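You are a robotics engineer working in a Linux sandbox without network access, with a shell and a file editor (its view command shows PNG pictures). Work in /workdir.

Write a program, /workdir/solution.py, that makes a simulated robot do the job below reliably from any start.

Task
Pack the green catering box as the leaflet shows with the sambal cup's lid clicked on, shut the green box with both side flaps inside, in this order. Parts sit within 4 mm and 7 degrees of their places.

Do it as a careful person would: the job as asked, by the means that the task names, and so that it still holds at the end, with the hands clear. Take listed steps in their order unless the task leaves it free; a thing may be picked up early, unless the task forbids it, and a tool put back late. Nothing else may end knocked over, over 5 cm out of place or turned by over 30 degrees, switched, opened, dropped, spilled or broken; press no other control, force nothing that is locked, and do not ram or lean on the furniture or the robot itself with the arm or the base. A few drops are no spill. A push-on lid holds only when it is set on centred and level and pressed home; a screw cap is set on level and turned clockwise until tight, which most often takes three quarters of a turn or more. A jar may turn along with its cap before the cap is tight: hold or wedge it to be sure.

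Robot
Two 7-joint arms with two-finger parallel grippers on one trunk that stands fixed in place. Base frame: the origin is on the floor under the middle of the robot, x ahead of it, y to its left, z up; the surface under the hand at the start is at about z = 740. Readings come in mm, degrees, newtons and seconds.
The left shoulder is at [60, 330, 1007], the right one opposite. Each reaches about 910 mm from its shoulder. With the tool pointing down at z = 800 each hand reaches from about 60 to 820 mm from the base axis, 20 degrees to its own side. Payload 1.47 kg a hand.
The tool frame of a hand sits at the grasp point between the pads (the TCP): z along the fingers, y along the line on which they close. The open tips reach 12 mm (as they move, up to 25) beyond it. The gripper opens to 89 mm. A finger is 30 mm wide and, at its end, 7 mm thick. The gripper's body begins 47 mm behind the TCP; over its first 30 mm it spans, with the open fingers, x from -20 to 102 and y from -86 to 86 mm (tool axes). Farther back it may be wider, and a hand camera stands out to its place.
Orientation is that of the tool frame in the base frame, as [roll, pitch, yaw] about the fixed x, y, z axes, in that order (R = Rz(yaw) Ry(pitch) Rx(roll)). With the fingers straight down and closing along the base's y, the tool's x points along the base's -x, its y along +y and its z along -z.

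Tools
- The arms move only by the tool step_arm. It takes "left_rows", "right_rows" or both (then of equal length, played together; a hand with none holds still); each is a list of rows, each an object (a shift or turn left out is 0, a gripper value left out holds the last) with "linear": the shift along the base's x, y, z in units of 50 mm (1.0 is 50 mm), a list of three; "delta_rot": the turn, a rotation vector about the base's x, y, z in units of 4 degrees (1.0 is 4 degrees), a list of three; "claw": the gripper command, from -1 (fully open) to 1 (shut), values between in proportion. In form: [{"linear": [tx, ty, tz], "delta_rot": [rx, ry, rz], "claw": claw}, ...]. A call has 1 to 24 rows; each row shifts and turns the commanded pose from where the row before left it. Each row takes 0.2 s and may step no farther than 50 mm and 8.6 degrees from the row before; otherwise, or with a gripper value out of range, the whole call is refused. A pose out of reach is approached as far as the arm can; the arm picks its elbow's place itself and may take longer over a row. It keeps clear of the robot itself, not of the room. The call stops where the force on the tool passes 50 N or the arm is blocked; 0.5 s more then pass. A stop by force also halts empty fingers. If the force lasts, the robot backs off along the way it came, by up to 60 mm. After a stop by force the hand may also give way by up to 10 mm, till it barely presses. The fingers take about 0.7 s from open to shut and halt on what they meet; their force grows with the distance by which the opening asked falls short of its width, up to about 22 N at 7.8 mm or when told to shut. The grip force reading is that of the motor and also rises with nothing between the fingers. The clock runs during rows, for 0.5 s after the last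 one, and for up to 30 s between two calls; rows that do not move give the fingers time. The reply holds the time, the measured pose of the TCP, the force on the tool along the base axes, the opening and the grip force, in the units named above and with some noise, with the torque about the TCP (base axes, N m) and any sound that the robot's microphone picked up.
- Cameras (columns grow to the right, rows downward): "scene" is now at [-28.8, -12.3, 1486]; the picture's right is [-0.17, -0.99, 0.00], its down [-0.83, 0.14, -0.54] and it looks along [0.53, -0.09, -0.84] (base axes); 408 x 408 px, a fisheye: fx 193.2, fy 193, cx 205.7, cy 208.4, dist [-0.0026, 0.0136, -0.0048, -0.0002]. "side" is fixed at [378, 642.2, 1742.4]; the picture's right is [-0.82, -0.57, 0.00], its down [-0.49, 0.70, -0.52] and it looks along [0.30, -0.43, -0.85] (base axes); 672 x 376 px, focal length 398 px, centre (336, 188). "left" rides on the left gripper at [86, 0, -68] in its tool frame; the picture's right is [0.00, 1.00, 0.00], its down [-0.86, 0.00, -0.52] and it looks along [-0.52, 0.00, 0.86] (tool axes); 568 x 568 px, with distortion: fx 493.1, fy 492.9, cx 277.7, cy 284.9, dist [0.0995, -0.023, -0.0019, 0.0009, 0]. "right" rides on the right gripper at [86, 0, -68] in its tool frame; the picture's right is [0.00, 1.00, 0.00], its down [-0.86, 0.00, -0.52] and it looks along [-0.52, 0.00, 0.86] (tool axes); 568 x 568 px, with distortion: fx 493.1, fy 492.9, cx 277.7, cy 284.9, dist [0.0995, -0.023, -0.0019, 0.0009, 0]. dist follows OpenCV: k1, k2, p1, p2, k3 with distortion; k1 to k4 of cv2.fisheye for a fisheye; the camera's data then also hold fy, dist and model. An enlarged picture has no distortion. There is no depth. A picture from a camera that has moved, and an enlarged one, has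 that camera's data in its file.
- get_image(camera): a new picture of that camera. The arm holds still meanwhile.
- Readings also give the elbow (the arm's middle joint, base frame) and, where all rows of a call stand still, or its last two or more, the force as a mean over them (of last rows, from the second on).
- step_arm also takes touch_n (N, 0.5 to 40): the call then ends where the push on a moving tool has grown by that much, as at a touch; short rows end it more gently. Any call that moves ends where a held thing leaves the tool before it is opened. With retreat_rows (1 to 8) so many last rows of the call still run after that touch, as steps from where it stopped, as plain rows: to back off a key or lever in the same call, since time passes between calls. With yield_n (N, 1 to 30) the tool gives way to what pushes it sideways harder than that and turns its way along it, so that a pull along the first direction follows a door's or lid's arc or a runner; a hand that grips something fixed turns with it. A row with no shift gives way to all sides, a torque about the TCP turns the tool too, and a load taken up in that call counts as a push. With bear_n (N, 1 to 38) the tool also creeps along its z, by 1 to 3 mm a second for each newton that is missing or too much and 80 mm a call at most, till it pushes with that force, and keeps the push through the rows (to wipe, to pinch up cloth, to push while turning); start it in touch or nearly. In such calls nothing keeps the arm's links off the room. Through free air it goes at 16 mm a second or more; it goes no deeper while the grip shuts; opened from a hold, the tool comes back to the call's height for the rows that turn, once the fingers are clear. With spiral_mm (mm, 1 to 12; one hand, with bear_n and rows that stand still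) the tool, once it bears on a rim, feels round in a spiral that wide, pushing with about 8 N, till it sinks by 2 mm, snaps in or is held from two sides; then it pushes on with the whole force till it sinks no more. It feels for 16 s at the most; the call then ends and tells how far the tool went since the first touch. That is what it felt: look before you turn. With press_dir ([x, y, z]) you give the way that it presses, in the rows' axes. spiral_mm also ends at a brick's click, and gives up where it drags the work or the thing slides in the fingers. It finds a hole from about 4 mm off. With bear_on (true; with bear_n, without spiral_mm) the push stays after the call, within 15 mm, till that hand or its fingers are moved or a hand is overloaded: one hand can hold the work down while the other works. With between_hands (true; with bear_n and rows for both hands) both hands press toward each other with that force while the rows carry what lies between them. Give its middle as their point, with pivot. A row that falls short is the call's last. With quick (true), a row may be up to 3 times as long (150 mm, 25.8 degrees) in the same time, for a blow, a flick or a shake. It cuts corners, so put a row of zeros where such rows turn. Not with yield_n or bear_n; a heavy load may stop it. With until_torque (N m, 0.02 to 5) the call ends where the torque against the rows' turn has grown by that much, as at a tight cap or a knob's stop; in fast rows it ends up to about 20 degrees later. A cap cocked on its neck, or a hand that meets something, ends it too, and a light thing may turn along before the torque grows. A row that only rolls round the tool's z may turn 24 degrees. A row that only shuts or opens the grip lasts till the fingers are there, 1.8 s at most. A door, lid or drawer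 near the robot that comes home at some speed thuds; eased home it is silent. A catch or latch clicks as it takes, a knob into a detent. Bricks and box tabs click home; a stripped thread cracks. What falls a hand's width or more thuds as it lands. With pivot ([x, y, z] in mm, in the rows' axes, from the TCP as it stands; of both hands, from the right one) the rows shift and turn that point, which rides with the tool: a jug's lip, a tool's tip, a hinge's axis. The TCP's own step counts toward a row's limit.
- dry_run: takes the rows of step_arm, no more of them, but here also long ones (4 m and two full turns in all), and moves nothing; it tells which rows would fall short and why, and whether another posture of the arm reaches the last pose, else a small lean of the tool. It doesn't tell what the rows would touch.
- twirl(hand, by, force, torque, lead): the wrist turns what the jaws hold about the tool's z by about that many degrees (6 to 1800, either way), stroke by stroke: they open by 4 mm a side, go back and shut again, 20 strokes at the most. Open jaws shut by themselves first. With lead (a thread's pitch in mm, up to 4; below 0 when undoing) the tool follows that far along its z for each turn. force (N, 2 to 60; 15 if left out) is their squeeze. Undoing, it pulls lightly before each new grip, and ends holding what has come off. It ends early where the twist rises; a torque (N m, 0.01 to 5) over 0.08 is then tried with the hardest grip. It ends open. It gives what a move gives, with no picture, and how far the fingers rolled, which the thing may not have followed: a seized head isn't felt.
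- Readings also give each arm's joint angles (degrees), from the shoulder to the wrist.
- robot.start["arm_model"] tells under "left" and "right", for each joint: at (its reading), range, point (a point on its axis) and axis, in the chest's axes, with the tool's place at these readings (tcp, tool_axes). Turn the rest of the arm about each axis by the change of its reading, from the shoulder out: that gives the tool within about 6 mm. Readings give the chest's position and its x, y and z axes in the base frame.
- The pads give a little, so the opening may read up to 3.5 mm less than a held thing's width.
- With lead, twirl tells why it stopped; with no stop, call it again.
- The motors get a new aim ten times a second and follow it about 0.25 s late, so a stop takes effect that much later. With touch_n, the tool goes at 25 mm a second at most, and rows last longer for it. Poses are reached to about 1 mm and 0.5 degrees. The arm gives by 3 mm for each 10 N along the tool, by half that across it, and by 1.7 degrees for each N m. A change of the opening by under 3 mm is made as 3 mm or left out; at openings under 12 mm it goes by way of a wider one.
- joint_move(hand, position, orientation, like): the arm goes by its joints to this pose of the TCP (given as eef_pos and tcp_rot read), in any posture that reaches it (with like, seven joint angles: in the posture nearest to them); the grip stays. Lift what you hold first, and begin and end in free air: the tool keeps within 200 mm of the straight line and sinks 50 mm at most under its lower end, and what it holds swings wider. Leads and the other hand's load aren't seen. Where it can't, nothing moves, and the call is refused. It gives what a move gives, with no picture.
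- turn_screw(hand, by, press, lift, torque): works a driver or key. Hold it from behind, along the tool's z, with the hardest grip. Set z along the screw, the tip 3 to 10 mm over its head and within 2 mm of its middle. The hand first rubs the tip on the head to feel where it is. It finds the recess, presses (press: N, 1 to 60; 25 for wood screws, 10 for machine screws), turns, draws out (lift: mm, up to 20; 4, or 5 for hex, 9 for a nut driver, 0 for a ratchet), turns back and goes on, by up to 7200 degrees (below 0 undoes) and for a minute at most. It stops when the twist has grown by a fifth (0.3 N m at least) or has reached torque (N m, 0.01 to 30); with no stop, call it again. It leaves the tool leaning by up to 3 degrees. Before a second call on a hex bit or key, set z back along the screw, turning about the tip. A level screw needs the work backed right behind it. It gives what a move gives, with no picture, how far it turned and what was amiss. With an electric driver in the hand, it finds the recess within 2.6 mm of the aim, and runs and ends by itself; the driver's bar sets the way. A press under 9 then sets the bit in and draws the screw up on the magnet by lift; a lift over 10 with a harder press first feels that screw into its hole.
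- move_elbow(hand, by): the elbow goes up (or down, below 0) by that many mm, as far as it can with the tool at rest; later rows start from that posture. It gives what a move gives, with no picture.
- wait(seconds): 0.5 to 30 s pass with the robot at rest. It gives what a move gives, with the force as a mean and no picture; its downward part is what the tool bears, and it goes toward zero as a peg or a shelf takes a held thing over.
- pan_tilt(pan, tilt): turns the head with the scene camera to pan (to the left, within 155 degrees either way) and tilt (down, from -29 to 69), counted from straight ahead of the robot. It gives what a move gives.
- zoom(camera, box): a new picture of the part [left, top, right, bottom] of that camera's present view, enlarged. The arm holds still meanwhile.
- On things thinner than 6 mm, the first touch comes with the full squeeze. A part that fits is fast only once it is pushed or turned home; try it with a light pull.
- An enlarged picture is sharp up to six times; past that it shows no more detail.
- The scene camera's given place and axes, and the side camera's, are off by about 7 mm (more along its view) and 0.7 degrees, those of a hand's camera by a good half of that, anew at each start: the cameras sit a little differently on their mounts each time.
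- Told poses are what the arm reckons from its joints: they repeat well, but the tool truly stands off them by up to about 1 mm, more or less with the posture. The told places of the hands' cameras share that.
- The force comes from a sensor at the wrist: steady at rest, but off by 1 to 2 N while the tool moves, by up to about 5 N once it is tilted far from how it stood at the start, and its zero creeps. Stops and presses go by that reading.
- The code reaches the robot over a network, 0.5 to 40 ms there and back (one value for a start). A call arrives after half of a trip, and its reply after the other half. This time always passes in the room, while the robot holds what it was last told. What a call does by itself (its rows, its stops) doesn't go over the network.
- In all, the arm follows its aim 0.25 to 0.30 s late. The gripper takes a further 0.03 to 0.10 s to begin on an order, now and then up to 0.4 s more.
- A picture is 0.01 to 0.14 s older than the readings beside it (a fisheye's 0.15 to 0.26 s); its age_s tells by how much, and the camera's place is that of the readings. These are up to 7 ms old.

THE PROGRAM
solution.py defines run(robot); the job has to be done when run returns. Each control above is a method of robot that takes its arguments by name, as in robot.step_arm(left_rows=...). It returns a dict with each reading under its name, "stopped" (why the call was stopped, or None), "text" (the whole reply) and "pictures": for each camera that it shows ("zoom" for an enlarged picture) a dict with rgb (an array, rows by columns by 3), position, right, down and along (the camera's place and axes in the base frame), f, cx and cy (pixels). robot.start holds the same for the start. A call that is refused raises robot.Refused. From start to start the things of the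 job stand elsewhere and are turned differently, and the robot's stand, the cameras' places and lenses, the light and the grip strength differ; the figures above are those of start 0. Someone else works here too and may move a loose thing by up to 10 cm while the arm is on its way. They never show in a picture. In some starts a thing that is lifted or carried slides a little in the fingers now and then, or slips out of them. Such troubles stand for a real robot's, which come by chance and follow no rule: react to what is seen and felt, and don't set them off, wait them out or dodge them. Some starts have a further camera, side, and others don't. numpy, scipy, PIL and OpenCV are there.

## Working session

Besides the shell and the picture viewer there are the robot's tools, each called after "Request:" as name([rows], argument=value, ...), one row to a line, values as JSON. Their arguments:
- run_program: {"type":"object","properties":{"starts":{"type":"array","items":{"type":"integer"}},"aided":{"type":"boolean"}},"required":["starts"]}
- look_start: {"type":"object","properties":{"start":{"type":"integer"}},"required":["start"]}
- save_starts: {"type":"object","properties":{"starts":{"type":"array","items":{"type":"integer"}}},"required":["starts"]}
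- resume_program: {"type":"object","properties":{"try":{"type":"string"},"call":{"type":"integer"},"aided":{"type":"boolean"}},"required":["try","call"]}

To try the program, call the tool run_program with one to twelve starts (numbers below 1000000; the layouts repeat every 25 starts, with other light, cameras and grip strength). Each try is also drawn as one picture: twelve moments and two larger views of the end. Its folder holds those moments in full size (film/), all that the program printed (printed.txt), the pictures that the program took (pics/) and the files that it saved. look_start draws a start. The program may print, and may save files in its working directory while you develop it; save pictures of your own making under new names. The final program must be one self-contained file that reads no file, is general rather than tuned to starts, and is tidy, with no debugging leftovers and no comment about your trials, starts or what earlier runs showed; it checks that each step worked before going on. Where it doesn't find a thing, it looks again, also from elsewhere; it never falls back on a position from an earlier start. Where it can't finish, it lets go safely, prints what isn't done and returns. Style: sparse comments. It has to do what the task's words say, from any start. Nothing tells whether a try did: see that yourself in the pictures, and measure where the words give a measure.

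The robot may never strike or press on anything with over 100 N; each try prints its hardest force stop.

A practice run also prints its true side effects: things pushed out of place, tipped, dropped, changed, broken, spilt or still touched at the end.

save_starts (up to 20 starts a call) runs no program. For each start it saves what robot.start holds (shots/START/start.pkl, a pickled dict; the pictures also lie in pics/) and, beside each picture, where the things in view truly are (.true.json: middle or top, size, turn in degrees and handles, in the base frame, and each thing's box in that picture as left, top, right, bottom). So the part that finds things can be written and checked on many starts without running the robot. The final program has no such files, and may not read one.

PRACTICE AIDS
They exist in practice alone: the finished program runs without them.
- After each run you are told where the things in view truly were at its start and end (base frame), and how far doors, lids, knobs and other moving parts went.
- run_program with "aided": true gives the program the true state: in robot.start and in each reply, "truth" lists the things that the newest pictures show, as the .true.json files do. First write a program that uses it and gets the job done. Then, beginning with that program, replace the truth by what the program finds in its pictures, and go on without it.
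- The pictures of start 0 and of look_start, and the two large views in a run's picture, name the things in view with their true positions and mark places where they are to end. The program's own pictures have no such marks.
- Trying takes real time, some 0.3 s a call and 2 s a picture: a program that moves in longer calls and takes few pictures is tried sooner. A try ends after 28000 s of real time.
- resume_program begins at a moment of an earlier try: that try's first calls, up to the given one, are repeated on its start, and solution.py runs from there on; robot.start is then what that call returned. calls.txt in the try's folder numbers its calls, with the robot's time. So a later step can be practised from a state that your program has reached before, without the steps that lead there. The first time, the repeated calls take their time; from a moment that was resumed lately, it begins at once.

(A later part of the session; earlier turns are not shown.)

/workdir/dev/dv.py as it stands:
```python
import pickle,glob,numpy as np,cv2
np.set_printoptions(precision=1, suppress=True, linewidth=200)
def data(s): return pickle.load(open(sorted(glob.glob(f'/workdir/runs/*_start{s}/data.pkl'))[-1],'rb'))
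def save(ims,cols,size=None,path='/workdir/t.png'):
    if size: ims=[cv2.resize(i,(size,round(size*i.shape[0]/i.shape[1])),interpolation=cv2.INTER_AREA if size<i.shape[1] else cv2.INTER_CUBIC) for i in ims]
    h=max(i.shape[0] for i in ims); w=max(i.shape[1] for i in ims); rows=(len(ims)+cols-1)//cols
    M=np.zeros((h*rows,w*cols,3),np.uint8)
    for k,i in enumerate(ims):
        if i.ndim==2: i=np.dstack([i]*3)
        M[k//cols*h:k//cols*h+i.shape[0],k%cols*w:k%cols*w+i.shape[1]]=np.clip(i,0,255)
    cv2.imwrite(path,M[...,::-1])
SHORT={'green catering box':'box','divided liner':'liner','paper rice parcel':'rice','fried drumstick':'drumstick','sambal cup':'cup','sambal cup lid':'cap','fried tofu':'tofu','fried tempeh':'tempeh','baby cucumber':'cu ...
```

View /workdir/t.png

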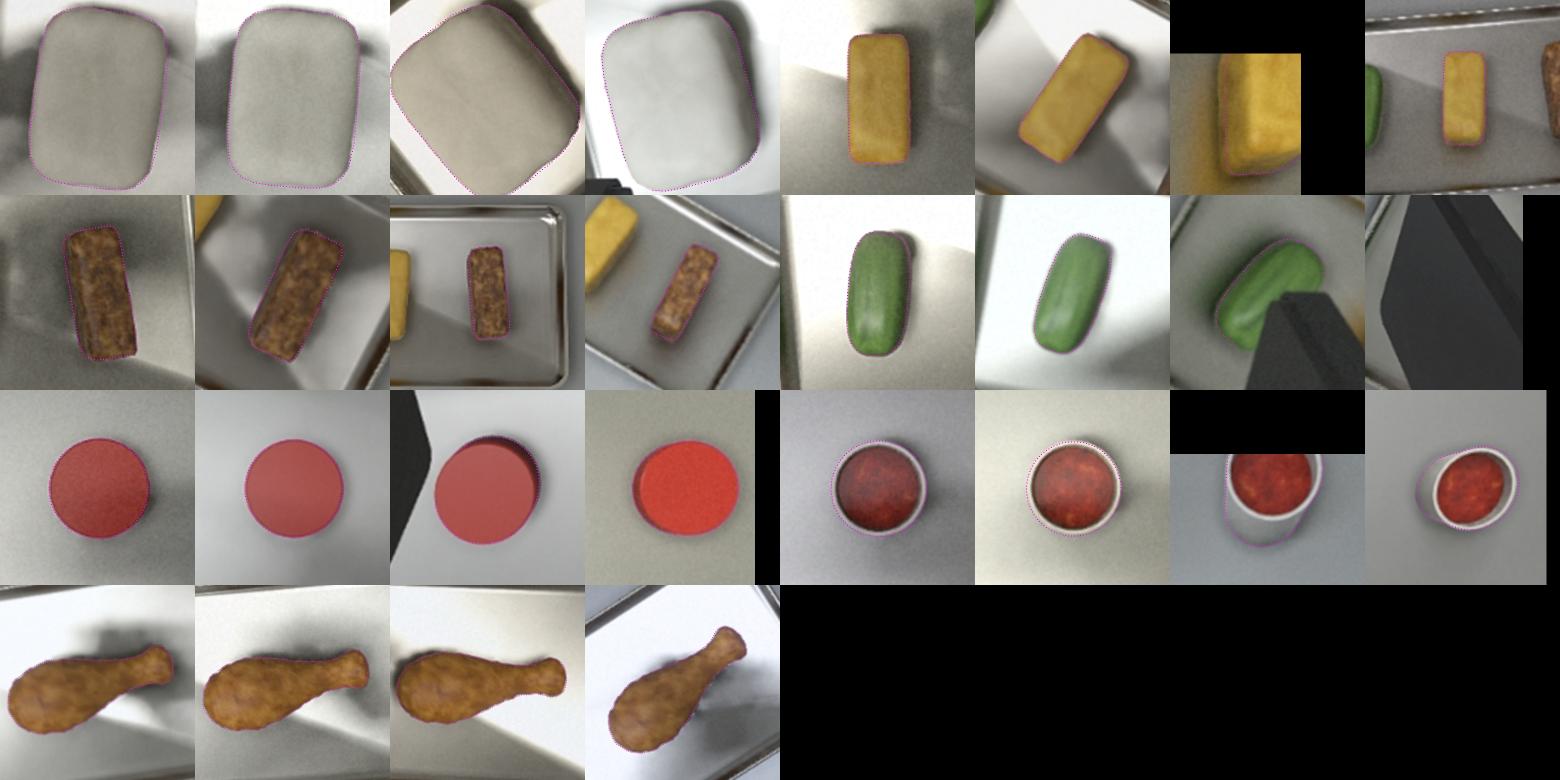

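```bash
cd /workdir; ls; cat mk.sh; wc -l src/*; cat src/a_geom.py src/b_arm.py
```

```text
__pycache__
data
dev
m_side0.png
m_side12.png
m_side24.png
mk.sh
mo.py
mont.py
pics
runs
shots
solution.py
src
start0
summ.py
summ.txt
t.png
t1.png
#!/bin/bash
cd /workdir; cat "$@" > solution.py; python3 -m py_compile solution.py
  153 src/a_geom.py
  127 src/b_arm.py
  124 src/c_things.py
  206 src/d_sight.py
  610 total
"""Packs the green catering box as its leaflet shows, and shuts it. Units: mm, degrees, newtons."""
import itertools

import cv2
import numpy as np
from scipy.spatial.transform import Rotation

TABLE = 740.0
OPEN = 88.9


class Trouble(Exception):
    """A step did not go as it should."""


# ---------------------------------------------------------------- geometry

def shift(x=0.0, y=0.0, z=0.0):
    pose = np.eye(4)
    pose[:3, 3] = x, y, z
    return pose


def spin(vector):
    pose = np.eye(4)
    pose[:3, :3] = Rotation.from_rotvec(vector, degrees=True).as_matrix()
    return pose


def rx(angle):
    return spin([angle, 0, 0])


def ry(angle):
    return spin([0, angle, 0])


def rz(angle):
    return spin([0, 0, angle])


def inv(pose):
    return np.linalg.inv(pose)


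def apply(pose, points):
    return np.asarray(points, float) @ pose[:3, :3].T + pose[:3, 3]


def norm(v):
    return np.linalg.norm(v, axis=-1)


def unit(v):
    return v / np.maximum(norm(v)[..., None], 1e-9)


def wrap(angle):
    return (angle + 180) % 360 - 180


def bearing(v):
    return np.degrees(np.arctan2(v[..., 1], v[..., 0]))


def yaw_of(pose):
    return bearing(pose[:3, 0])


def turn_between(a, b):
    return Rotation.from_matrix(b[..., :3, :3] @ np.swapaxes(a[..., :3, :3], -1, -2)).as_rotvec(degrees=True)


def downward(heading, lean=0.0):
    """Fingers down and camera toward heading, the wrist leaning back from it."""
    return rz(heading) @ ry(-lean) @ rx(180)


def block(xs, ys, zs, pose=np.eye(4)):
    """An oriented block, as its middle's pose and its half sizes."""
    span = np.array([xs, ys, zs], float)
    return pose @ shift(*span.mean(1)), np.abs(span[:, 1] - span[:, 0]) / 2


def carried(pose, blocks):
    return [(pose @ middle, half) for middle, half in blocks]


def stacked(blocks):
    return np.array([middle for middle, _ in blocks]), np.array([half for _, half in blocks])


def clearance(some, others, beyond=80.0):
    """The least gap between two sets of blocks, by separating axes; below zero where they overlap."""
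    if not some or not others:
        return beyond
    (a, half_a), (b, half_b) = stacked(some), stacked(others)
    apart = a[:, None, :3, 3] - b[:, :3, 3]
    outside = np.maximum(np.abs(np.einsum('nmi,mij->nmj', apart, b[:, :3, :3])) - half_b, 0)
    i, j = np.nonzero(norm(outside) - norm(half_a)[:, None] < beyond)
    if not len(i):
        return beyond
    a, b = a[i, :3, :3].transpose(0, 2, 1), b[j, :3, :3].transpose(0, 2, 1)
    axes = np.concatenate([a, b, np.cross(a[:, :, None], b[:, None]).reshape(-1, 9, 3)], 1)
    spans = np.concatenate([a * half_a[i, :, None], b * half_b[j, :, None], apart[i, j, None]], 1)
    reach = np.abs(unit(axes) @ spans.transpose(0, 2, 1))
    gap = np.where(norm(axes) > 1e-3, reach[..., 6] - reach[..., :6].sum(-1), -1e3)
    return min(beyond, gap.max(1).min())


def hidden(blocks, points, eye):
    """Which points are covered by the blocks, seen from eye."""
    if not blocks:
        return np.zeros(len(points), bool)
    middles, half = stacked(blocks)
    local = (np.vstack([eye, points]) - middles[:, None, :3, 3]) @ middles[:, :3, :3]
    start, half = local[:, :1], half[:, None]
    ray = local[:, 1:] - start + 1e-9
    a, b = (-half - start) / ray, (half - start) / ray
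    enter, leave = np.minimum(a, b).max(-1), np.maximum(a, b).min(-1)
    return ((enter < leave) & (leave > 0) & (enter < 1 - 3 / norm(points - eye))).any(0)


# ---------------------------------------------------------------- the gripper, in its tool frame

MOUNT = shift(86, 0, -68) @ ry(-31.2) @ rz(90)


def tip(width):
    """How far the finger tips reach beyond the TCP."""
    return np.sqrt(55 ** 2 - (width / 2 - 9) ** 2) - 29.9


def finger_blocks(width):
    y, z = width / 2, tip(width)
    knuckle = np.interp(width, [0, 27, OPEN], [50, 64, 86])
    parts = []
    for s in (1, -1):
        parts += [block((-15, 15), (s * y, s * (y + 7)), (z - 40, z)),
                  block((-9, 9), (s * (y + 6), s * (y + 14)), (z - 42, z - 10)),
                  block((-11, 11), (s * (y + 2), s * (y + 17.5)), (z - 54, z - 40)),
                  block((-11, 11), (s * (y + 2), s * (y + 17.5 + knuckle) / 2), (-45, z - 52)),
                  block((-11, 11), (0, s * knuckle), (-85, np.interp(width, [0, OPEN], [-36, -45])))]
    return parts


BODY = [block((-28, 28), (-52, 52), (-85, -47)), block((-38, 38), (-52, 52), (-155, -85)),
        block((-58, -30), (-16, 16), (-120, -82)), block((30, 111), (-22, 22), (-102, -62)),
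        block((-48, 48), (-48, 48), (-290, -155))]


def hand_blocks(width):
    return finger_blocks(width) + BODY


# ---------------------------------------------------------------- the arms

class Arm:
    def __init__(self, rig, name):
        self.rig, self.name = rig, name
        self.side = 1 if name == 'left' else -1
        model, chest = rig.state['arm_model'][name], np.array(rig.state['chest position'])
        self.zero, self.limits = np.array(model['at']), np.array(model['range'])
        self.pivots, self.axes = np.array(model['point']) + chest, unit(np.array(model['axis']))
        self.tool = shift(*(model['tcp'] + chest))
        self.tool[:3, :3] = np.array(model['tool_axes']).T
        self.mount = self.told_mount = inv(self.pose) @ camera_pose(rig.state['pictures'][name])
        self.grey = np.full(3, 128, np.float32)
        self.load = None

    def read(self, key):
        return np.array(self.rig.state[f'{self.name}_{key}'], float)

    @property
    def pose(self):
        pose = shift(*self.read('eef_pos'))
        pose[:3, :3] = Rotation.from_euler('xyz', self.read('tcp_rot'), degrees=True).as_matrix()
        return pose

    @property
    def width(self):
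        return float(self.read('grip_width'))

    def azimuth(self, point):
        return bearing(np.asarray(point)[..., :2] - self.pivots[0, :2])

    def twist(self, pose):
        """The camera's heading, counted from the way the arm points."""
        return wrap(bearing(pose[..., :3, 1]) + 90 - self.azimuth(pose[..., :3, 3]))

    def forward(self, joints):
        turn, offset = np.eye(3)[None], np.zeros((len(joints), 3))
        points, axes = [], []
        for angle, pivot, axis in zip((joints - self.zero).T, self.pivots, self.axes):
            points.append(turn @ pivot + offset)
            axes.append(np.broadcast_to(turn @ axis, offset.shape))
            turn = turn @ Rotation.from_rotvec(np.outer(angle, axis), degrees=True).as_matrix()
            offset = points[-1] - turn @ pivot
        return turn @ self.tool[:3, 3] + offset, turn @ self.tool[:3, :3], np.stack(points, 1), np.stack(axes, 1)

    def solve(self, poses):
        """Joint angles with the elbow up, and whether each pose is within easy reach."""
        poses = np.asarray(poses).reshape(-1, 4, 4)
        joints = np.tile([0.0, 10, 0, 100, 0, 70, 0], (len(poses), 1))
        joints[:, 0], joints[:, 6] = -self.side * self.azimuth(poses[:, :3, 3]), self.side * self.twist(poses)
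        for _ in range(18):
            place, turn, points, axes = self.forward(joints)
            error = np.hstack([poses[:, :3, 3] - place, 250 * np.radians(turn_between(turn, poses))])
            jac = np.concatenate([np.cross(axes, place[:, None] - points), 250 * axes], -1)
            jac[:, 2] = 0
            step = np.linalg.solve(jac.transpose(0, 2, 1) @ jac + 100 * np.eye(6), error[..., None])
            step = np.degrees(jac @ step)[..., 0]
            joints += step * np.minimum(1, 25 / (np.abs(step).max(1, keepdims=True) + 1e-9))
            joints[:, 3] = np.maximum(joints[:, 3], 30)
        free = ((joints > self.limits[:, 0] + 9) & (joints < self.limits[:, 1] - 9)).all(1)
        return joints, free & (norm(error) < 1) & (joints[:, 5] > 12)

    def glide(self, a, b, share):
        """Poses between a and b that keep the wrist off its stop."""
        heading = [self.twist(p) + self.azimuth(p[:3, 3]) for p in (a, b)]
        first = rz(-heading[0]) @ a
        tilt = turn_between(first, rz(-heading[1]) @ b)
        poses = np.array([rz(heading[0] + s * (heading[1] - heading[0])) @ spin(s * tilt) @ first for s in share])
        poses[:, :3, 3] = a[:3, 3] + np.outer(share, b[:3, 3] - a[:3, 3])
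        return poses

    def path(self, stops, step=40.0, turn=8.0):
        """One pose a row, from the first stop through the others."""
        poses = [stops[0]]
        for a, b in zip(stops, stops[1:]):
            probe = self.glide(a, b, np.linspace(0, 1, 5))
            angle = norm(turn_between(probe[:-1], probe[1:])).max() * 4
            rows = max(1, int(np.ceil(max(norm(b[:3, 3] - a[:3, 3]) / step, angle / turn))))
            poses.extend(self.glide(a, b, np.arange(1, rows + 1) / rows))
        return np.array(poses)

    def move(self, *stops, step=40.0, turn=8.0, **options):
        return self.rig.play({self: self.path([self.pose, *stops], step, turn)}, **options)

    def grip(self, width):
        return self.rig.call('step_arm', **{f'{self.name}_rows': [{'claw': float(np.clip(1 - 2 * width / OPEN, -1, 1))}]})

    def swing(self, pose):
        """Goes to a pose in free air by the joints, ending with the elbow up."""
        angles = Rotation.from_matrix(pose[:3, :3]).as_euler('xyz', degrees=True)
        self.rig.call('joint_move', hand=self.name, position=pose[:3, 3].tolist(), orientation=angles.tolist(),
                      like=self.solve(pose)[0][0].tolist())


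class Rig:
    def __init__(self, robot):
        self.robot, self.state = robot, dict(robot.start)
        self.arms = self.left, self.right = Arm(self, 'left'), Arm(self, 'right')

    def call(self, tool, **arguments):
        try:
            reply = getattr(self.robot, tool)(**arguments)
        except self.robot.Refused as refusal:
            raise Trouble(f'{tool} was refused: {refusal}')
        self.state.update(reply)
        return reply

    def play(self, paths, **options):
        """Runs the arms' paths together; returns why they stopped early, if they did."""
        count = max(len(poses) for poses in paths.values()) - 1
        rows = {}
        for arm, poses in paths.items():
            steps = zip(np.diff(poses[:, :3, 3], axis=0) / 50, turn_between(poses[:-1], poses[1:]) / 4)
            rows[f'{arm.name}_rows'] = [{'linear': s.tolist(), 'delta_rot': t.tolist()} for s, t in steps]
            rows[f'{arm.name}_rows'] += [{}] * (count + 1 - len(poses))
        for first in range(0, count, 24):
            reply = self.call('step_arm', **{key: some[first:first + 24] for key, some in rows.items()}, **options)
            if reply['stopped']:
                return reply['stopped']
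        return None


def viewpoint(target, distance, heading, slant=0.0):
    """The tool pose whose camera faces target: from straight above, or slanted toward heading."""
    return shift(*target) @ rz(heading) @ ry(-slant) @ rz(-90) @ rx(180) @ shift(z=-distance) @ inv(MOUNT)
```

```bash
cd /workdir; cat src/c_things.py src/d_sight.py; cat dev/env.py
```

```text
# ---------------------------------------------------------------- the things, each with its origin in the middle of its base

RIM = (105.5, 69.1, 56.7)
FOOT = (95, 62.8)
LID = (101.9, 139.5)
LID_AT_REST = 105.0
FLAP = [(0, 22.5), (18, 20), (26, 12), (47.5, 15), (47.5, 73), (0, 136)]
DIVIDERS = [((-24.3, -58), (-24.3, 58)), ((-24.3, 8.2), (86, 8.2)), ((-86, -23.6), (-24.3, -23.6)),
            ((25.8, -58), (25.8, 8.2)), ((58.7, -58), (58.7, 8.2))]
DIVIDER_TOP = 18.0
SIZE = {'liner': (176, 120, 26), 'rice': (54, 75, 40), 'drumstick': (98, 42, 32), 'cup': (40, 40, 30),
        'cap': (45, 45, 10), 'tofu': (27, 56, 29), 'tempeh': (21, 57, 32), 'cucumber': (55, 26, 25)}
PLACE = {'liner': ('box', (0, 0, 1)), 'rice': ('liner', (-55.8, 17.7, 3)), 'drumstick': ('liner', (30.9, 33.5, 3)),
         'cup': ('liner', (0.4, -24.5, 3)), 'cap': ('cup', (0, 0, 23)), 'tofu': ('liner', (42.4, -25, 3)),
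         'tempeh': ('liner', (72.8, -25, 3)), 'cucumber': ('liner', (-55.6, -40.8, 3))}
ROUND = ('cup', 'cap')
FOODS = ('rice', 'drumstick', 'tofu', 'tempeh', 'cucumber')


def lid_frame(angle):
    """In the box's frame; the lid runs along -y from its hinge, and is shut at 0."""
    return shift(0, *RIM[1:]) @ rx(-angle)


def flap_frame(side, angle, fold):
    return lid_frame(angle) @ shift(side * LID[0]) @ ry(side * fold)


def box_blocks(angle, folds):
    parts = [block((-FOOT[0], FOOT[0]), (-FOOT[1], FOOT[1]), (0, 1)),
             block((-LID[0], LID[0]), (-LID[1], 0), (-0.5, 0.5), lid_frame(angle))]
    for side, fold in zip((-1, 1), folds):
        flap = flap_frame(side, angle, fold)
        parts += [block((-1, 0), (-66, 66), (0, 58), rz(90 - 90 * side) @ shift(FOOT[0]) @ ry(10.9)),
                  block((-1, 0), (-101, 101), (0, 57.4), rz(90 * side) @ shift(FOOT[1]) @ ry(7)),
                  block((0, side * 47.5), (-78, -13), (-0.5, 0.5), flap),
                  block((0, side * 24), (-115, -78), (-0.5, 0.5), flap)]
    return parts


def solid(name):
    x, y, z = np.array(SIZE[name]) / (2, 2, 1)
    if name == 'liner':
        corners = [(-x + 1, -y + 1), (x - 1, -y + 1), (x - 1, y - 1), (-x + 1, y - 1)]
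        walls = [(a, b, z) for a, b in zip(corners, corners[1:] + corners[:1])] + [(*d, DIVIDER_TOP) for d in DIVIDERS]
        return [block((-x, x), (-y, y), (0, 3))] + [
            block((min(a[0], b[0]) - 1, max(a[0], b[0]) + 1), (min(a[1], b[1]) - 1, max(a[1], b[1]) + 1), (0, top))
            for a, b, top in walls]
    if name in ROUND:
        return [block((-0.96 * x, 0.96 * x), (-0.4 * x, 0.4 * x), (0, z), rz(a)) for a in (0, 45, 90, 135)]
    if name == 'drumstick':
        return [block((-x + 3, 2), (-y + 2, y - 2), (0, z - 3)), block((2, x), (-11, 11), (3, z - 6))]
    return [block((-x + 1, x - 1), (-y + 1, y - 1), (0, z - 2))]


class Scene:
    """Where the things are believed to be."""

    def __init__(self):
        self.at, self.packed = {}, []
        self.lid, self.folds = LID_AT_REST, [0.0, 0.0]

    def shape(self, name):
        return box_blocks(self.lid, self.folds) if name == 'box' else solid(name)

    def blocks(self, *without):
        return [b for name, pose in self.at.items() if name not in without for b in carried(pose, self.shape(name))]

    def obstacles(self, *without):
        room = [block((0, 1200), (-900, 900), (TABLE - 50, TABLE)), block((-200, 150), (-200, 200), (0, 1600))]
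        return self.blocks(*without) + room

    def dishes(self, *without):
        """The room that a dish may take up round each food that is still out."""
        return [block((-75, 75), (-75, 75), (-4, 8), self.at[name]) for name in FOODS
                if name in self.at and name not in self.packed and name not in without]

    def target(self, name):
        parent, spot = PLACE[name]
        turn = rz(yaw_of(self.at['box' if parent == 'box' else 'liner']))
        return shift(*self.at[parent][:3, 3]) @ turn @ shift(*spot)


# ---------------------------------------------------------------- how each thing is held

def pinch(point, heading, lean, width, depth=0.0, roll=0.0):
    """The tool's pose when the pads' lowest corner reaches depth past point."""
    corner = np.interp(abs(lean), [0, 20], [15.5, 5])
    ahead = np.sign(lean) * (15.5 * np.cos(np.radians(lean)) - corner)
    above = 15.5 * abs(np.sin(np.radians(lean))) - depth
    return shift(*point) @ rz(heading) @ rx(roll) @ shift(ahead, 0, above) @ downward(0, lean) @ shift(z=-tip(width))


#                   width  approach  squeeze  release  drop
GRIP = {'box':       (1,     24,       0,      14,     0.0),
        'liner':     (2,     18,       0,      12,     0.5),
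        'rice':      (52,    72,       48.5,   57,     8.0),
        'drumstick': (39,    60,       36,     45,     4.0),
        'cup':       (40,    60,       38,     45,     0.5),
        'cap':       (45,    65,       43,     50,     0.0),
        'tofu':      (22,    44,       20,     29,     9.0),
        'tempeh':    (20,    40,       17,     24,     10.0),
        'cucumber':  (25,    44,       22,     28,     20.0)}
LEANS = (0, 12, 20, 26, 32, -12, -20)


def grasps(name):
    """Ways to hold a thing, in its frame, each with how much it is disliked."""
    width = GRIP[name][0]
    if name == 'box':
        ways = [((s * 101.5, -10, 35), h, 0, 11 * s * np.sign(h)) for s in (1, -1) for h in (-90, 90)]
        ways += [((x, -66.5, 35), h, 0, 7 if h == 0 else -7) for x in (0, -40, 40) for h in (0, 180)]
    elif name == 'liner':
        ways = [((0, 8.2, 7), h, 0, 0) for h in (0, 180)] + [((-24.3, -8, 7), h, 0, 0) for h in (90, -90)][:0]
        ways += [((-24.3, 28, 7), h, 0, 0) for h in (90, -90)]
    elif name == 'drumstick':
        ways = [((-22, 0, 16), h, 6, r if h == 0 else -r) for h in (0, 180) for r in (22, 28)]
    else:
        height = {'rice': 17, 'cup': 15, 'cap': 1.5, 'tofu': 15.5, 'tempeh': 19, 'cucumber': 9.5}[name]
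        ways = [((0, 0, height), h, 0, 0) for h in ((90, -90) if SIZE[name][0] < SIZE[name][1] else (0, 180))]
    return [(abs(lean) + 12 * (lean < 0) + k, pinch(point, heading, lean, width, depth, roll))
            for k, (point, heading, depth, roll) in enumerate(ways) for lean in LEANS]


# ---------------------------------------------------------------- what the things look like

# Ranges of log(red/green), log(green/blue) and log(green), all counted from the table's grey.
RED = [(0.5, 2.0), (-0.1, 0.35), (-2.2, 0.3)]
DARK = [(-0.3, 0.3), (-0.3, 0.3), (-5, -0.75)]
TONES = {'fingers': [DARK], 'liner': [DARK], 'cap': [RED], 'paste': [RED],
         'box': [[(0.035, 0.17), (0.085, 0.32), (-1.3, 0.7)], [(-0.9, -0.15), (0.05, 0.5), (-2.2, 0.1)]],
         'cup': [[(-0.03, 0.25), (-0.03, 0.09), (-0.5, 0.8)]],
         'rice': [[(0.015, 0.07), (0.03, 0.10), (-0.7, 0.65)]],
         'drumstick': [[(0.33, 0.6), (0.42, 1.0), (-1.6, 0.2)]],
         'tofu': [[(0.17, 0.31), (0.6, 1.2), (-1.2, 0.5)]],
         'tempeh': [[(0.27, 0.5), (0.2, 0.58), (-1.9, -0.1)]],
         'cucumber': [[(-0.5, -0.14), (0.3, 0.95), (-1.6, 0.4)]]}


def corners(xs, ys, zs):
    return np.array(list(itertools.product(xs, ys, zs)), float)


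def ring(radius, height, count=40):
    angle = np.linspace(0, 2 * np.pi, count, endpoint=False)
    return np.c_[radius * np.cos(angle), radius * np.sin(angle), np.full(count, height)]


def pillow(half, powers, middle):
    """A superellipsoid."""
    grid = np.stack(np.meshgrid(*[np.linspace(-1, 1, 9)] * 3), -1).reshape(-1, 3)
    rays = grid[np.abs(grid).max(1) == 1]
    lo, hi = np.zeros(len(rays)), np.ones(len(rays))
    for _ in range(20):
        scale = (lo + hi) / 2
        inside = (np.abs(rays * scale[:, None]) ** np.asarray(powers)).sum(1) < 1
        lo, hi = np.where(inside, scale, lo), np.where(inside, hi, scale)
    return rays * lo[:, None] * half + middle


def drumstick(sections):
    rings = [ring(1, 0, 20)[:, [2, 0, 1]] * (0, wide, high) + (x, y, z) for x, y, z, wide, high in sections]
    return [np.vstack(rings[a:b + 1]) for a, b in ((0, 5), (5, 6), (6, 7), (7, 8), (8, 11))]


SECTIONS = [(-49, 0, 16, 3, 3), (-46, 0, 16, 10, 8), (-40, 0, 16, 16, 12), (-31, 0, 16, 20, 15), (-20, 0, 16, 21, 16),
            (-5, 0, 16, 18, 14), (10, 0, 16, 12, 11), (22, 0, 16, 9, 8), (32, 0, 16, 8, 8), (40, 0, 16, 10, 9),
            (46, 0, 16, 9, 8), (49, 0, 16, 3, 3)]
FORMS = {'liner': [corners((-87.7, 87.7), (-59.8, 59.8), (0, 25.5))],
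         'rice': [pillow((27, 37.5, 20), (4, 4, 4), (0, 0, 20))],
         'tofu': [pillow((13.5, 28, 14.5), (7, 9, 7), (0, 0, 14.5))],
         'tempeh': [pillow((10.5, 28.5, 16), (7, 9, 7), (0, 0, 16))],
         'cucumber': [pillow((27.5, 13, 12.5), (3, 2, 2), (0, 0, 12.5))],
         'drumstick': drumstick(SECTIONS),
         'cup': [np.vstack([ring(20, 30), ring(18, 0)])],
         'cap': [np.vstack([ring(22.5, 0), ring(22.5, 10)])]}


def box_form(angle, folds):
    parts = [np.vstack([corners((-RIM[0], RIM[0]), (-RIM[1], RIM[1]), RIM[2:]),
                        corners((-FOOT[0], FOOT[0]), (-FOOT[1], FOOT[1]), (0,))]),
             apply(lid_frame(angle), corners((-LID[0], LID[0]), (-LID[1], 0), (0,)))]
    for side, fold in zip((-1, 1), folds):
        flap = apply(flap_frame(side, angle, fold), [(side * u, -s, 0) for u, s in FLAP])
        parts += [flap[[0, 1, 4, 5]], flap[1:5]]
    return parts


def pad_form(width):
    y, z = width / 2, tip(width)
    return [part for s in (1, -1) for part in (
        corners((-15, 15), (s * (y + 1.7), s * (y + 8)), (z - 45, z - 0.8)),
        corners((-13.9, 13.9), (s * y, s * (y + 2)), (z - 45, z - 1.4)))]


# ---------------------------------------------------------------- pictures

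def camera_pose(picture):
    pose = shift(*picture['position'])
    pose[:3, :3] = np.array([picture['right'], picture['down'], picture['along']]).T
    return pose


def likeness(tone, rgb):
    """How well colours, white balanced, agree with a tone."""
    r, g, b = np.moveaxis(np.log(np.maximum(rgb, 0) + 0.03), -1, 0)
    found = np.stack([r - g, g - b, g], -1)
    best = 0
    for lo, hi in np.transpose(TONES[tone], (0, 2, 1)):
        miss = np.maximum(np.maximum(lo - found, found - hi), 0) / np.minimum(0.2 * (hi - lo), (0.15, 0.15, 0.2))
        best = np.maximum(best, np.exp(-(miss ** 2).sum(-1)))
    return best


def contrast(a, b):
    """The difference between colours, with more weight on hue than on brightness."""
    return norm((a - b) @ np.array([[0.33, 2, 0], [0.34, -2, 2], [0.33, 0, -2]], np.float32))


class View:
    def __init__(self, arm, picture):
        self.arm, self.width, self.picture = arm, arm.width, picture
        self.raw = cv2.GaussianBlur(np.asarray(picture['rgb'], np.float32), (0, 0), 0.8)
        self.tool = camera_pose(picture) @ inv(arm.told_mount)

    @property
    def camera(self):
        return self.tool @ self.arm.mount

    def project(self, points, camera=None):
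        local = apply(inv(self.camera if camera is None else camera), points)
        x, y = np.moveaxis(np.clip(local[..., :2] / np.maximum(local[..., 2:], 1), -1.2, 1.2), -1, 0)
        p = self.picture
        k1, k2, p1, p2, k3 = p.get('dist', np.zeros(5))
        r = x * x + y * y
        gain = 1 + r * (k1 + r * (k2 + r * k3))
        return np.stack([p['cx'] + p['f'] * (x * gain + 2 * p1 * x * y + p2 * (r + 2 * x * x)),
                         p['cy'] + p.get('fy', p['f']) * (y * gain + 2 * p2 * x * y + p1 * (r + 2 * y * y))], -1)

    def framed(self, pixels, border=4):
        return ((pixels > border) & (pixels < np.array(self.raw.shape[1::-1]) - 1 - border)).all(-1)

    def colour(self, pixels):
        flat = pixels.reshape(len(pixels), -1, 2).astype(np.float32)
        found = cv2.remap(self.raw, flat, None, cv2.INTER_LINEAR, borderMode=cv2.BORDER_REPLICATE)
        return found.reshape(*pixels.shape[:-1], 3) / self.arm.grey

    def fingers(self):
        return [(middle, half + 1.5) for middle, half in carried(self.tool, finger_blocks(self.width))]

    def outline(self, parts, spacing, camera=None):
        """Spots on the silhouette of convex parts: weights on two of their points each, and outward normals."""
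        local = apply(inv(self.camera if camera is None else camera), np.vstack(parts))
        flat = self.picture['f'] * local[:, :2] / np.maximum(local[:, 2:], 15)
        spots, fences = [], []
        for first, part in zip(np.cumsum([0] + [len(p) for p in parts]), parts):
            a = first + cv2.convexHull(flat[first:first + len(part)].astype(np.float32), returnPoints=False).ravel()
            b = np.roll(a, -1)
            length = norm(flat[b] - flat[a]) + 1e-9
            normal = unit(flat[b] - flat[a])[:, ::-1] * (1, -1)
            along = np.arange(spacing / 2, length.sum(), spacing)
            edge = np.searchsorted(np.cumsum(length), along)
            share = 1 - (np.cumsum(length)[edge] - along) / length[edge]
            spots.append(np.c_[a[edge], b[edge], share, normal[edge]])
            fences.append((normal, (normal * flat[a]).sum(1)))
        spots = np.vstack(spots)
        a, b, share, normal = spots[:, 0].astype(int), spots[:, 1].astype(int), spots[:, 2:3], spots[:, 3:]
        beyond = flat[a] + share * (flat[b] - flat[a]) + 1.5 * normal
        free = np.all([(beyond @ n.T > offset).any(1) for n, offset in fences], 0)
        depth = np.maximum(local[:, 2:], 15)
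        share = share * depth[a] / (share * depth[a] + (1 - share) * depth[b])
        return a[free], b[free], share[free], normal[free]

    def edges(self, tone, pixels, normals, reach):
        """How far out along each normal the thing's edge lies, and how sure that is."""
        steps = np.arange(-reach - 3, reach + 3.5)
        line = pixels[:, None] + steps[:, None] * normals[:, None]
        aside = 1.2 * normals[:, None, ::-1] * (1, -1)
        rgb = sum(self.colour(line + k * aside) for k in (-1, 0, 1)) / 3
        slope, like = contrast(rgb[:, 2:], rgb[:, :-2]), likeness(tone, rgb)
        here, before, after = slope[:, 2:-2], slope[:, 1:-3], slope[:, 3:-1]
        sure = here / (here + 0.02 + 0.05 * rgb[:, 3:-3, 1]) * (0.12 + like[:, :-6] * (1 - 0.75 * like[:, 6:]))
        sure *= (here >= before) & (here > after)
        row, best = np.arange(len(pixels)), (sure * np.exp(-0.7 * (steps[3:-3] / reach) ** 2)).argmax(1)
        here, before, after = here[row, best], before[row, best], after[row, best]
        return steps[3 + best] + np.clip((after - before) / (4 * here - 2 * before - 2 * after + 1e-9), -1, 1), sure[row, best]


def adjust(terms, start, spread, reaches):
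    """Finds the values for which outlines lie on the pictures' edges.

    Each term is (view, tone, covering blocks, model), where model(values) gives the camera's pose and the parts.
    Returns the values, how well the outlines agree with the edges (0 to 1), and how many spots were in sight."""
    values, spread = np.array(start, float), np.array(spread, float)
    for reach in reaches:
        pull = np.diag(1 / spread ** 2)
        slopes, misses, weights = [np.zeros((0, len(values)))], [[]], [[]]
        for view, tone, cover, model in terms:
            camera, parts = model(values)
            a, b, share, normals = view.outline(parts, 5, camera)

            def spots(form):
                points = np.vstack(form)
                return points[a] + share * (points[b] - points[a])

            pixels = view.project(spots(parts), camera)
            seen = view.framed(pixels) & ~hidden(cover, spots(parts), camera[:3, 3])
            if not seen.any():
                continue
            a, b, share, normals, pixels = a[seen], b[seen], share[seen], normals[seen], pixels[seen]
            varied = [model(values + 0.02 * step) for step in np.eye(len(values))]
            slopes.append(np.array([((view.project(spots(p), c) - pixels) * normals).sum(1) / 0.02 for c, p in varied]).T)
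            miss, sure = view.edges(tone, pixels, normals, reach)
            misses.append(miss)
            weights.append(sure)
        slope, miss, sure = np.vstack(slopes), np.concatenate(misses), np.concatenate(weights)
        step = np.zeros(len(values))
        for scale in np.geomspace(reach, max(1.0, reach / 5), 6):
            weight = 0.3 * sure / (1 + ((miss - slope @ step) / scale) ** 2) ** 2 / max(1.0, reach / 5) ** 2
            step = np.linalg.solve((slope.T * weight) @ slope + pull, slope.T @ (weight * miss) - pull @ (values - start))
        values += step
    agreement = np.minimum(sure / 0.5, 1) * np.exp(-((miss - slope @ step) / 2.5) ** 2)
    return values, agreement.sum() / max(len(miss), 1), len(miss)


def nudged(pose, values):
    """A pose shifted along and turned about its own axes."""
    return pose @ shift(*values[:3]) @ spin(values[3:6])
import sys,time; sys.path.insert(0,'/workdir/dev')
from dv import *
import os
exec(''.join(open(f'/workdir/src/{n}').read() for n in sorted(os.listdir('/workdir/src')) if n.endswith('.py')))
np.set_printoptions(precision=1, suppress=True, linewidth=200)
STARTS=(0,1,2,4,5,8,10,14,15,17,18)
class FakeRobot:
    def __init__(s,start): s.start=start
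def setup(k):
    d=data(k); rig=Rig(FakeRobot(d['start'])); views={}
    for s in d['shots']:
        arm=getattr(rig,s['hand']); rig.state[arm.name+'_grip_width']=s['width']
        views[SHORT.get(s['tag'],s['tag']),s['hand'][0]]=View(arm,s['pic'])
    T={SHORT[n]:shift(*t['centre'][:2],t['foot_top_z'][0])@rz(t['yaw']) for n,t in d['truth'].items() if n in SHORT}
    return rig,views,T
def balance(rig,V):
    for a in rig.arms:
        px=np.concatenate([v.raw[:350:4,::4].reshape(-1,3) for key,v in V.items() if v.arm is a and key[0].startswith('sur')])+1
        a.grey=(np.median(px/px[:,1:2],0)*np.median(px[:,1])).astype(np.float32)
def draw(v,parts,im=None,z=1,col=(255,0,255),cover=()):
    if im is None: im=cv2.resize(((np.asarray(v.picture['rgb'])/255.)**0.8*255).astype(np.uint8),None,fx=z,fy=z,interpolation=cv2.INTER_CUBIC)
    a,b,s,n=v.outline(parts,4 if z==1 else 2); P=np.vstack(parts); P=P[a]+s*(P[b]-P[a]); uv=v.project(P)[~hidden(list(cover),P,v.camera[:3,3])]
    for u in ((uv+0.5)*z-0.5).round().astype(int):
        if 0<=u[0]<im.shape[1] and 0<=u[1]<im.shape[0]: im[u[1]:u[1]+1+(z>2),u[0]:u[0]+1+(z>2)]=col
    return im
def crop(v,P,half,im,z):
    u=(v.project(P)*z).astype(int); h=half*z; im=np.pad(im,((h,h),(h,h),(0,0))); u=np.clip(u,0,568*z-1); return im[u[1]:u[1]+2*h,u[0]:u[0]+2*h]
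def calibrated(k):
    rig,V,T=setup(k); balance(rig,V); f=f'/workdir/data/cal{k}.npy'
    if os.path.exists(f): x=np.load(f)
    else:
        sc=Scene(); sc.at=T; ft=[]; terms=[]
        for key,v in V.items():
            i=0 if v.arm is rig.left else 6
            def cam(x,v=v,i=i): return nudged(v.tool@v.arm.told_mount,x[i:i+6])
            terms.append((v,'box',v.fingers(),lambda x,cam=cam:(cam(x),[apply(T['box']@shift(x[12],x[13],0)@rz(x[14]),p) for p in box_form(105+x[15],[0,0])])))
            terms.append((v,'liner',v.fingers()+sc.blocks('liner'),lambda x,cam=cam:(cam(x),[apply(T['liner']@shift(x[16],x[17],0)@rz(x[18]),FORMS['liner'][0])])))
            if key[0].startswith('sur'): ft.append((v,'fingers',carried(v.tool,[finger_blocks(v.width)[i] for i in (1,6)]),lambda x,v=v,cam=cam:(cam(x),[apply(v.tool,p) for p in pad_form(v.width)])))
        x,q,n=adjust(ft,np.zeros(12),[3,3,5,.3,.3,.3]*2,[45,30,15,6,3,3])
        x,q,n=adjust(terms+ft,np.r_[x,np.zeros(7)],[5,5,8,1,1,1]*2+[3,3,1,2]+[3,3,1],[10,6,3,3]); np.save(f,x)
    rig.left.mount=nudged(rig.left.told_mount,x[:6]); rig.right.mount=nudged(rig.right.told_mount,x[6:12])
    return rig,V,T
```

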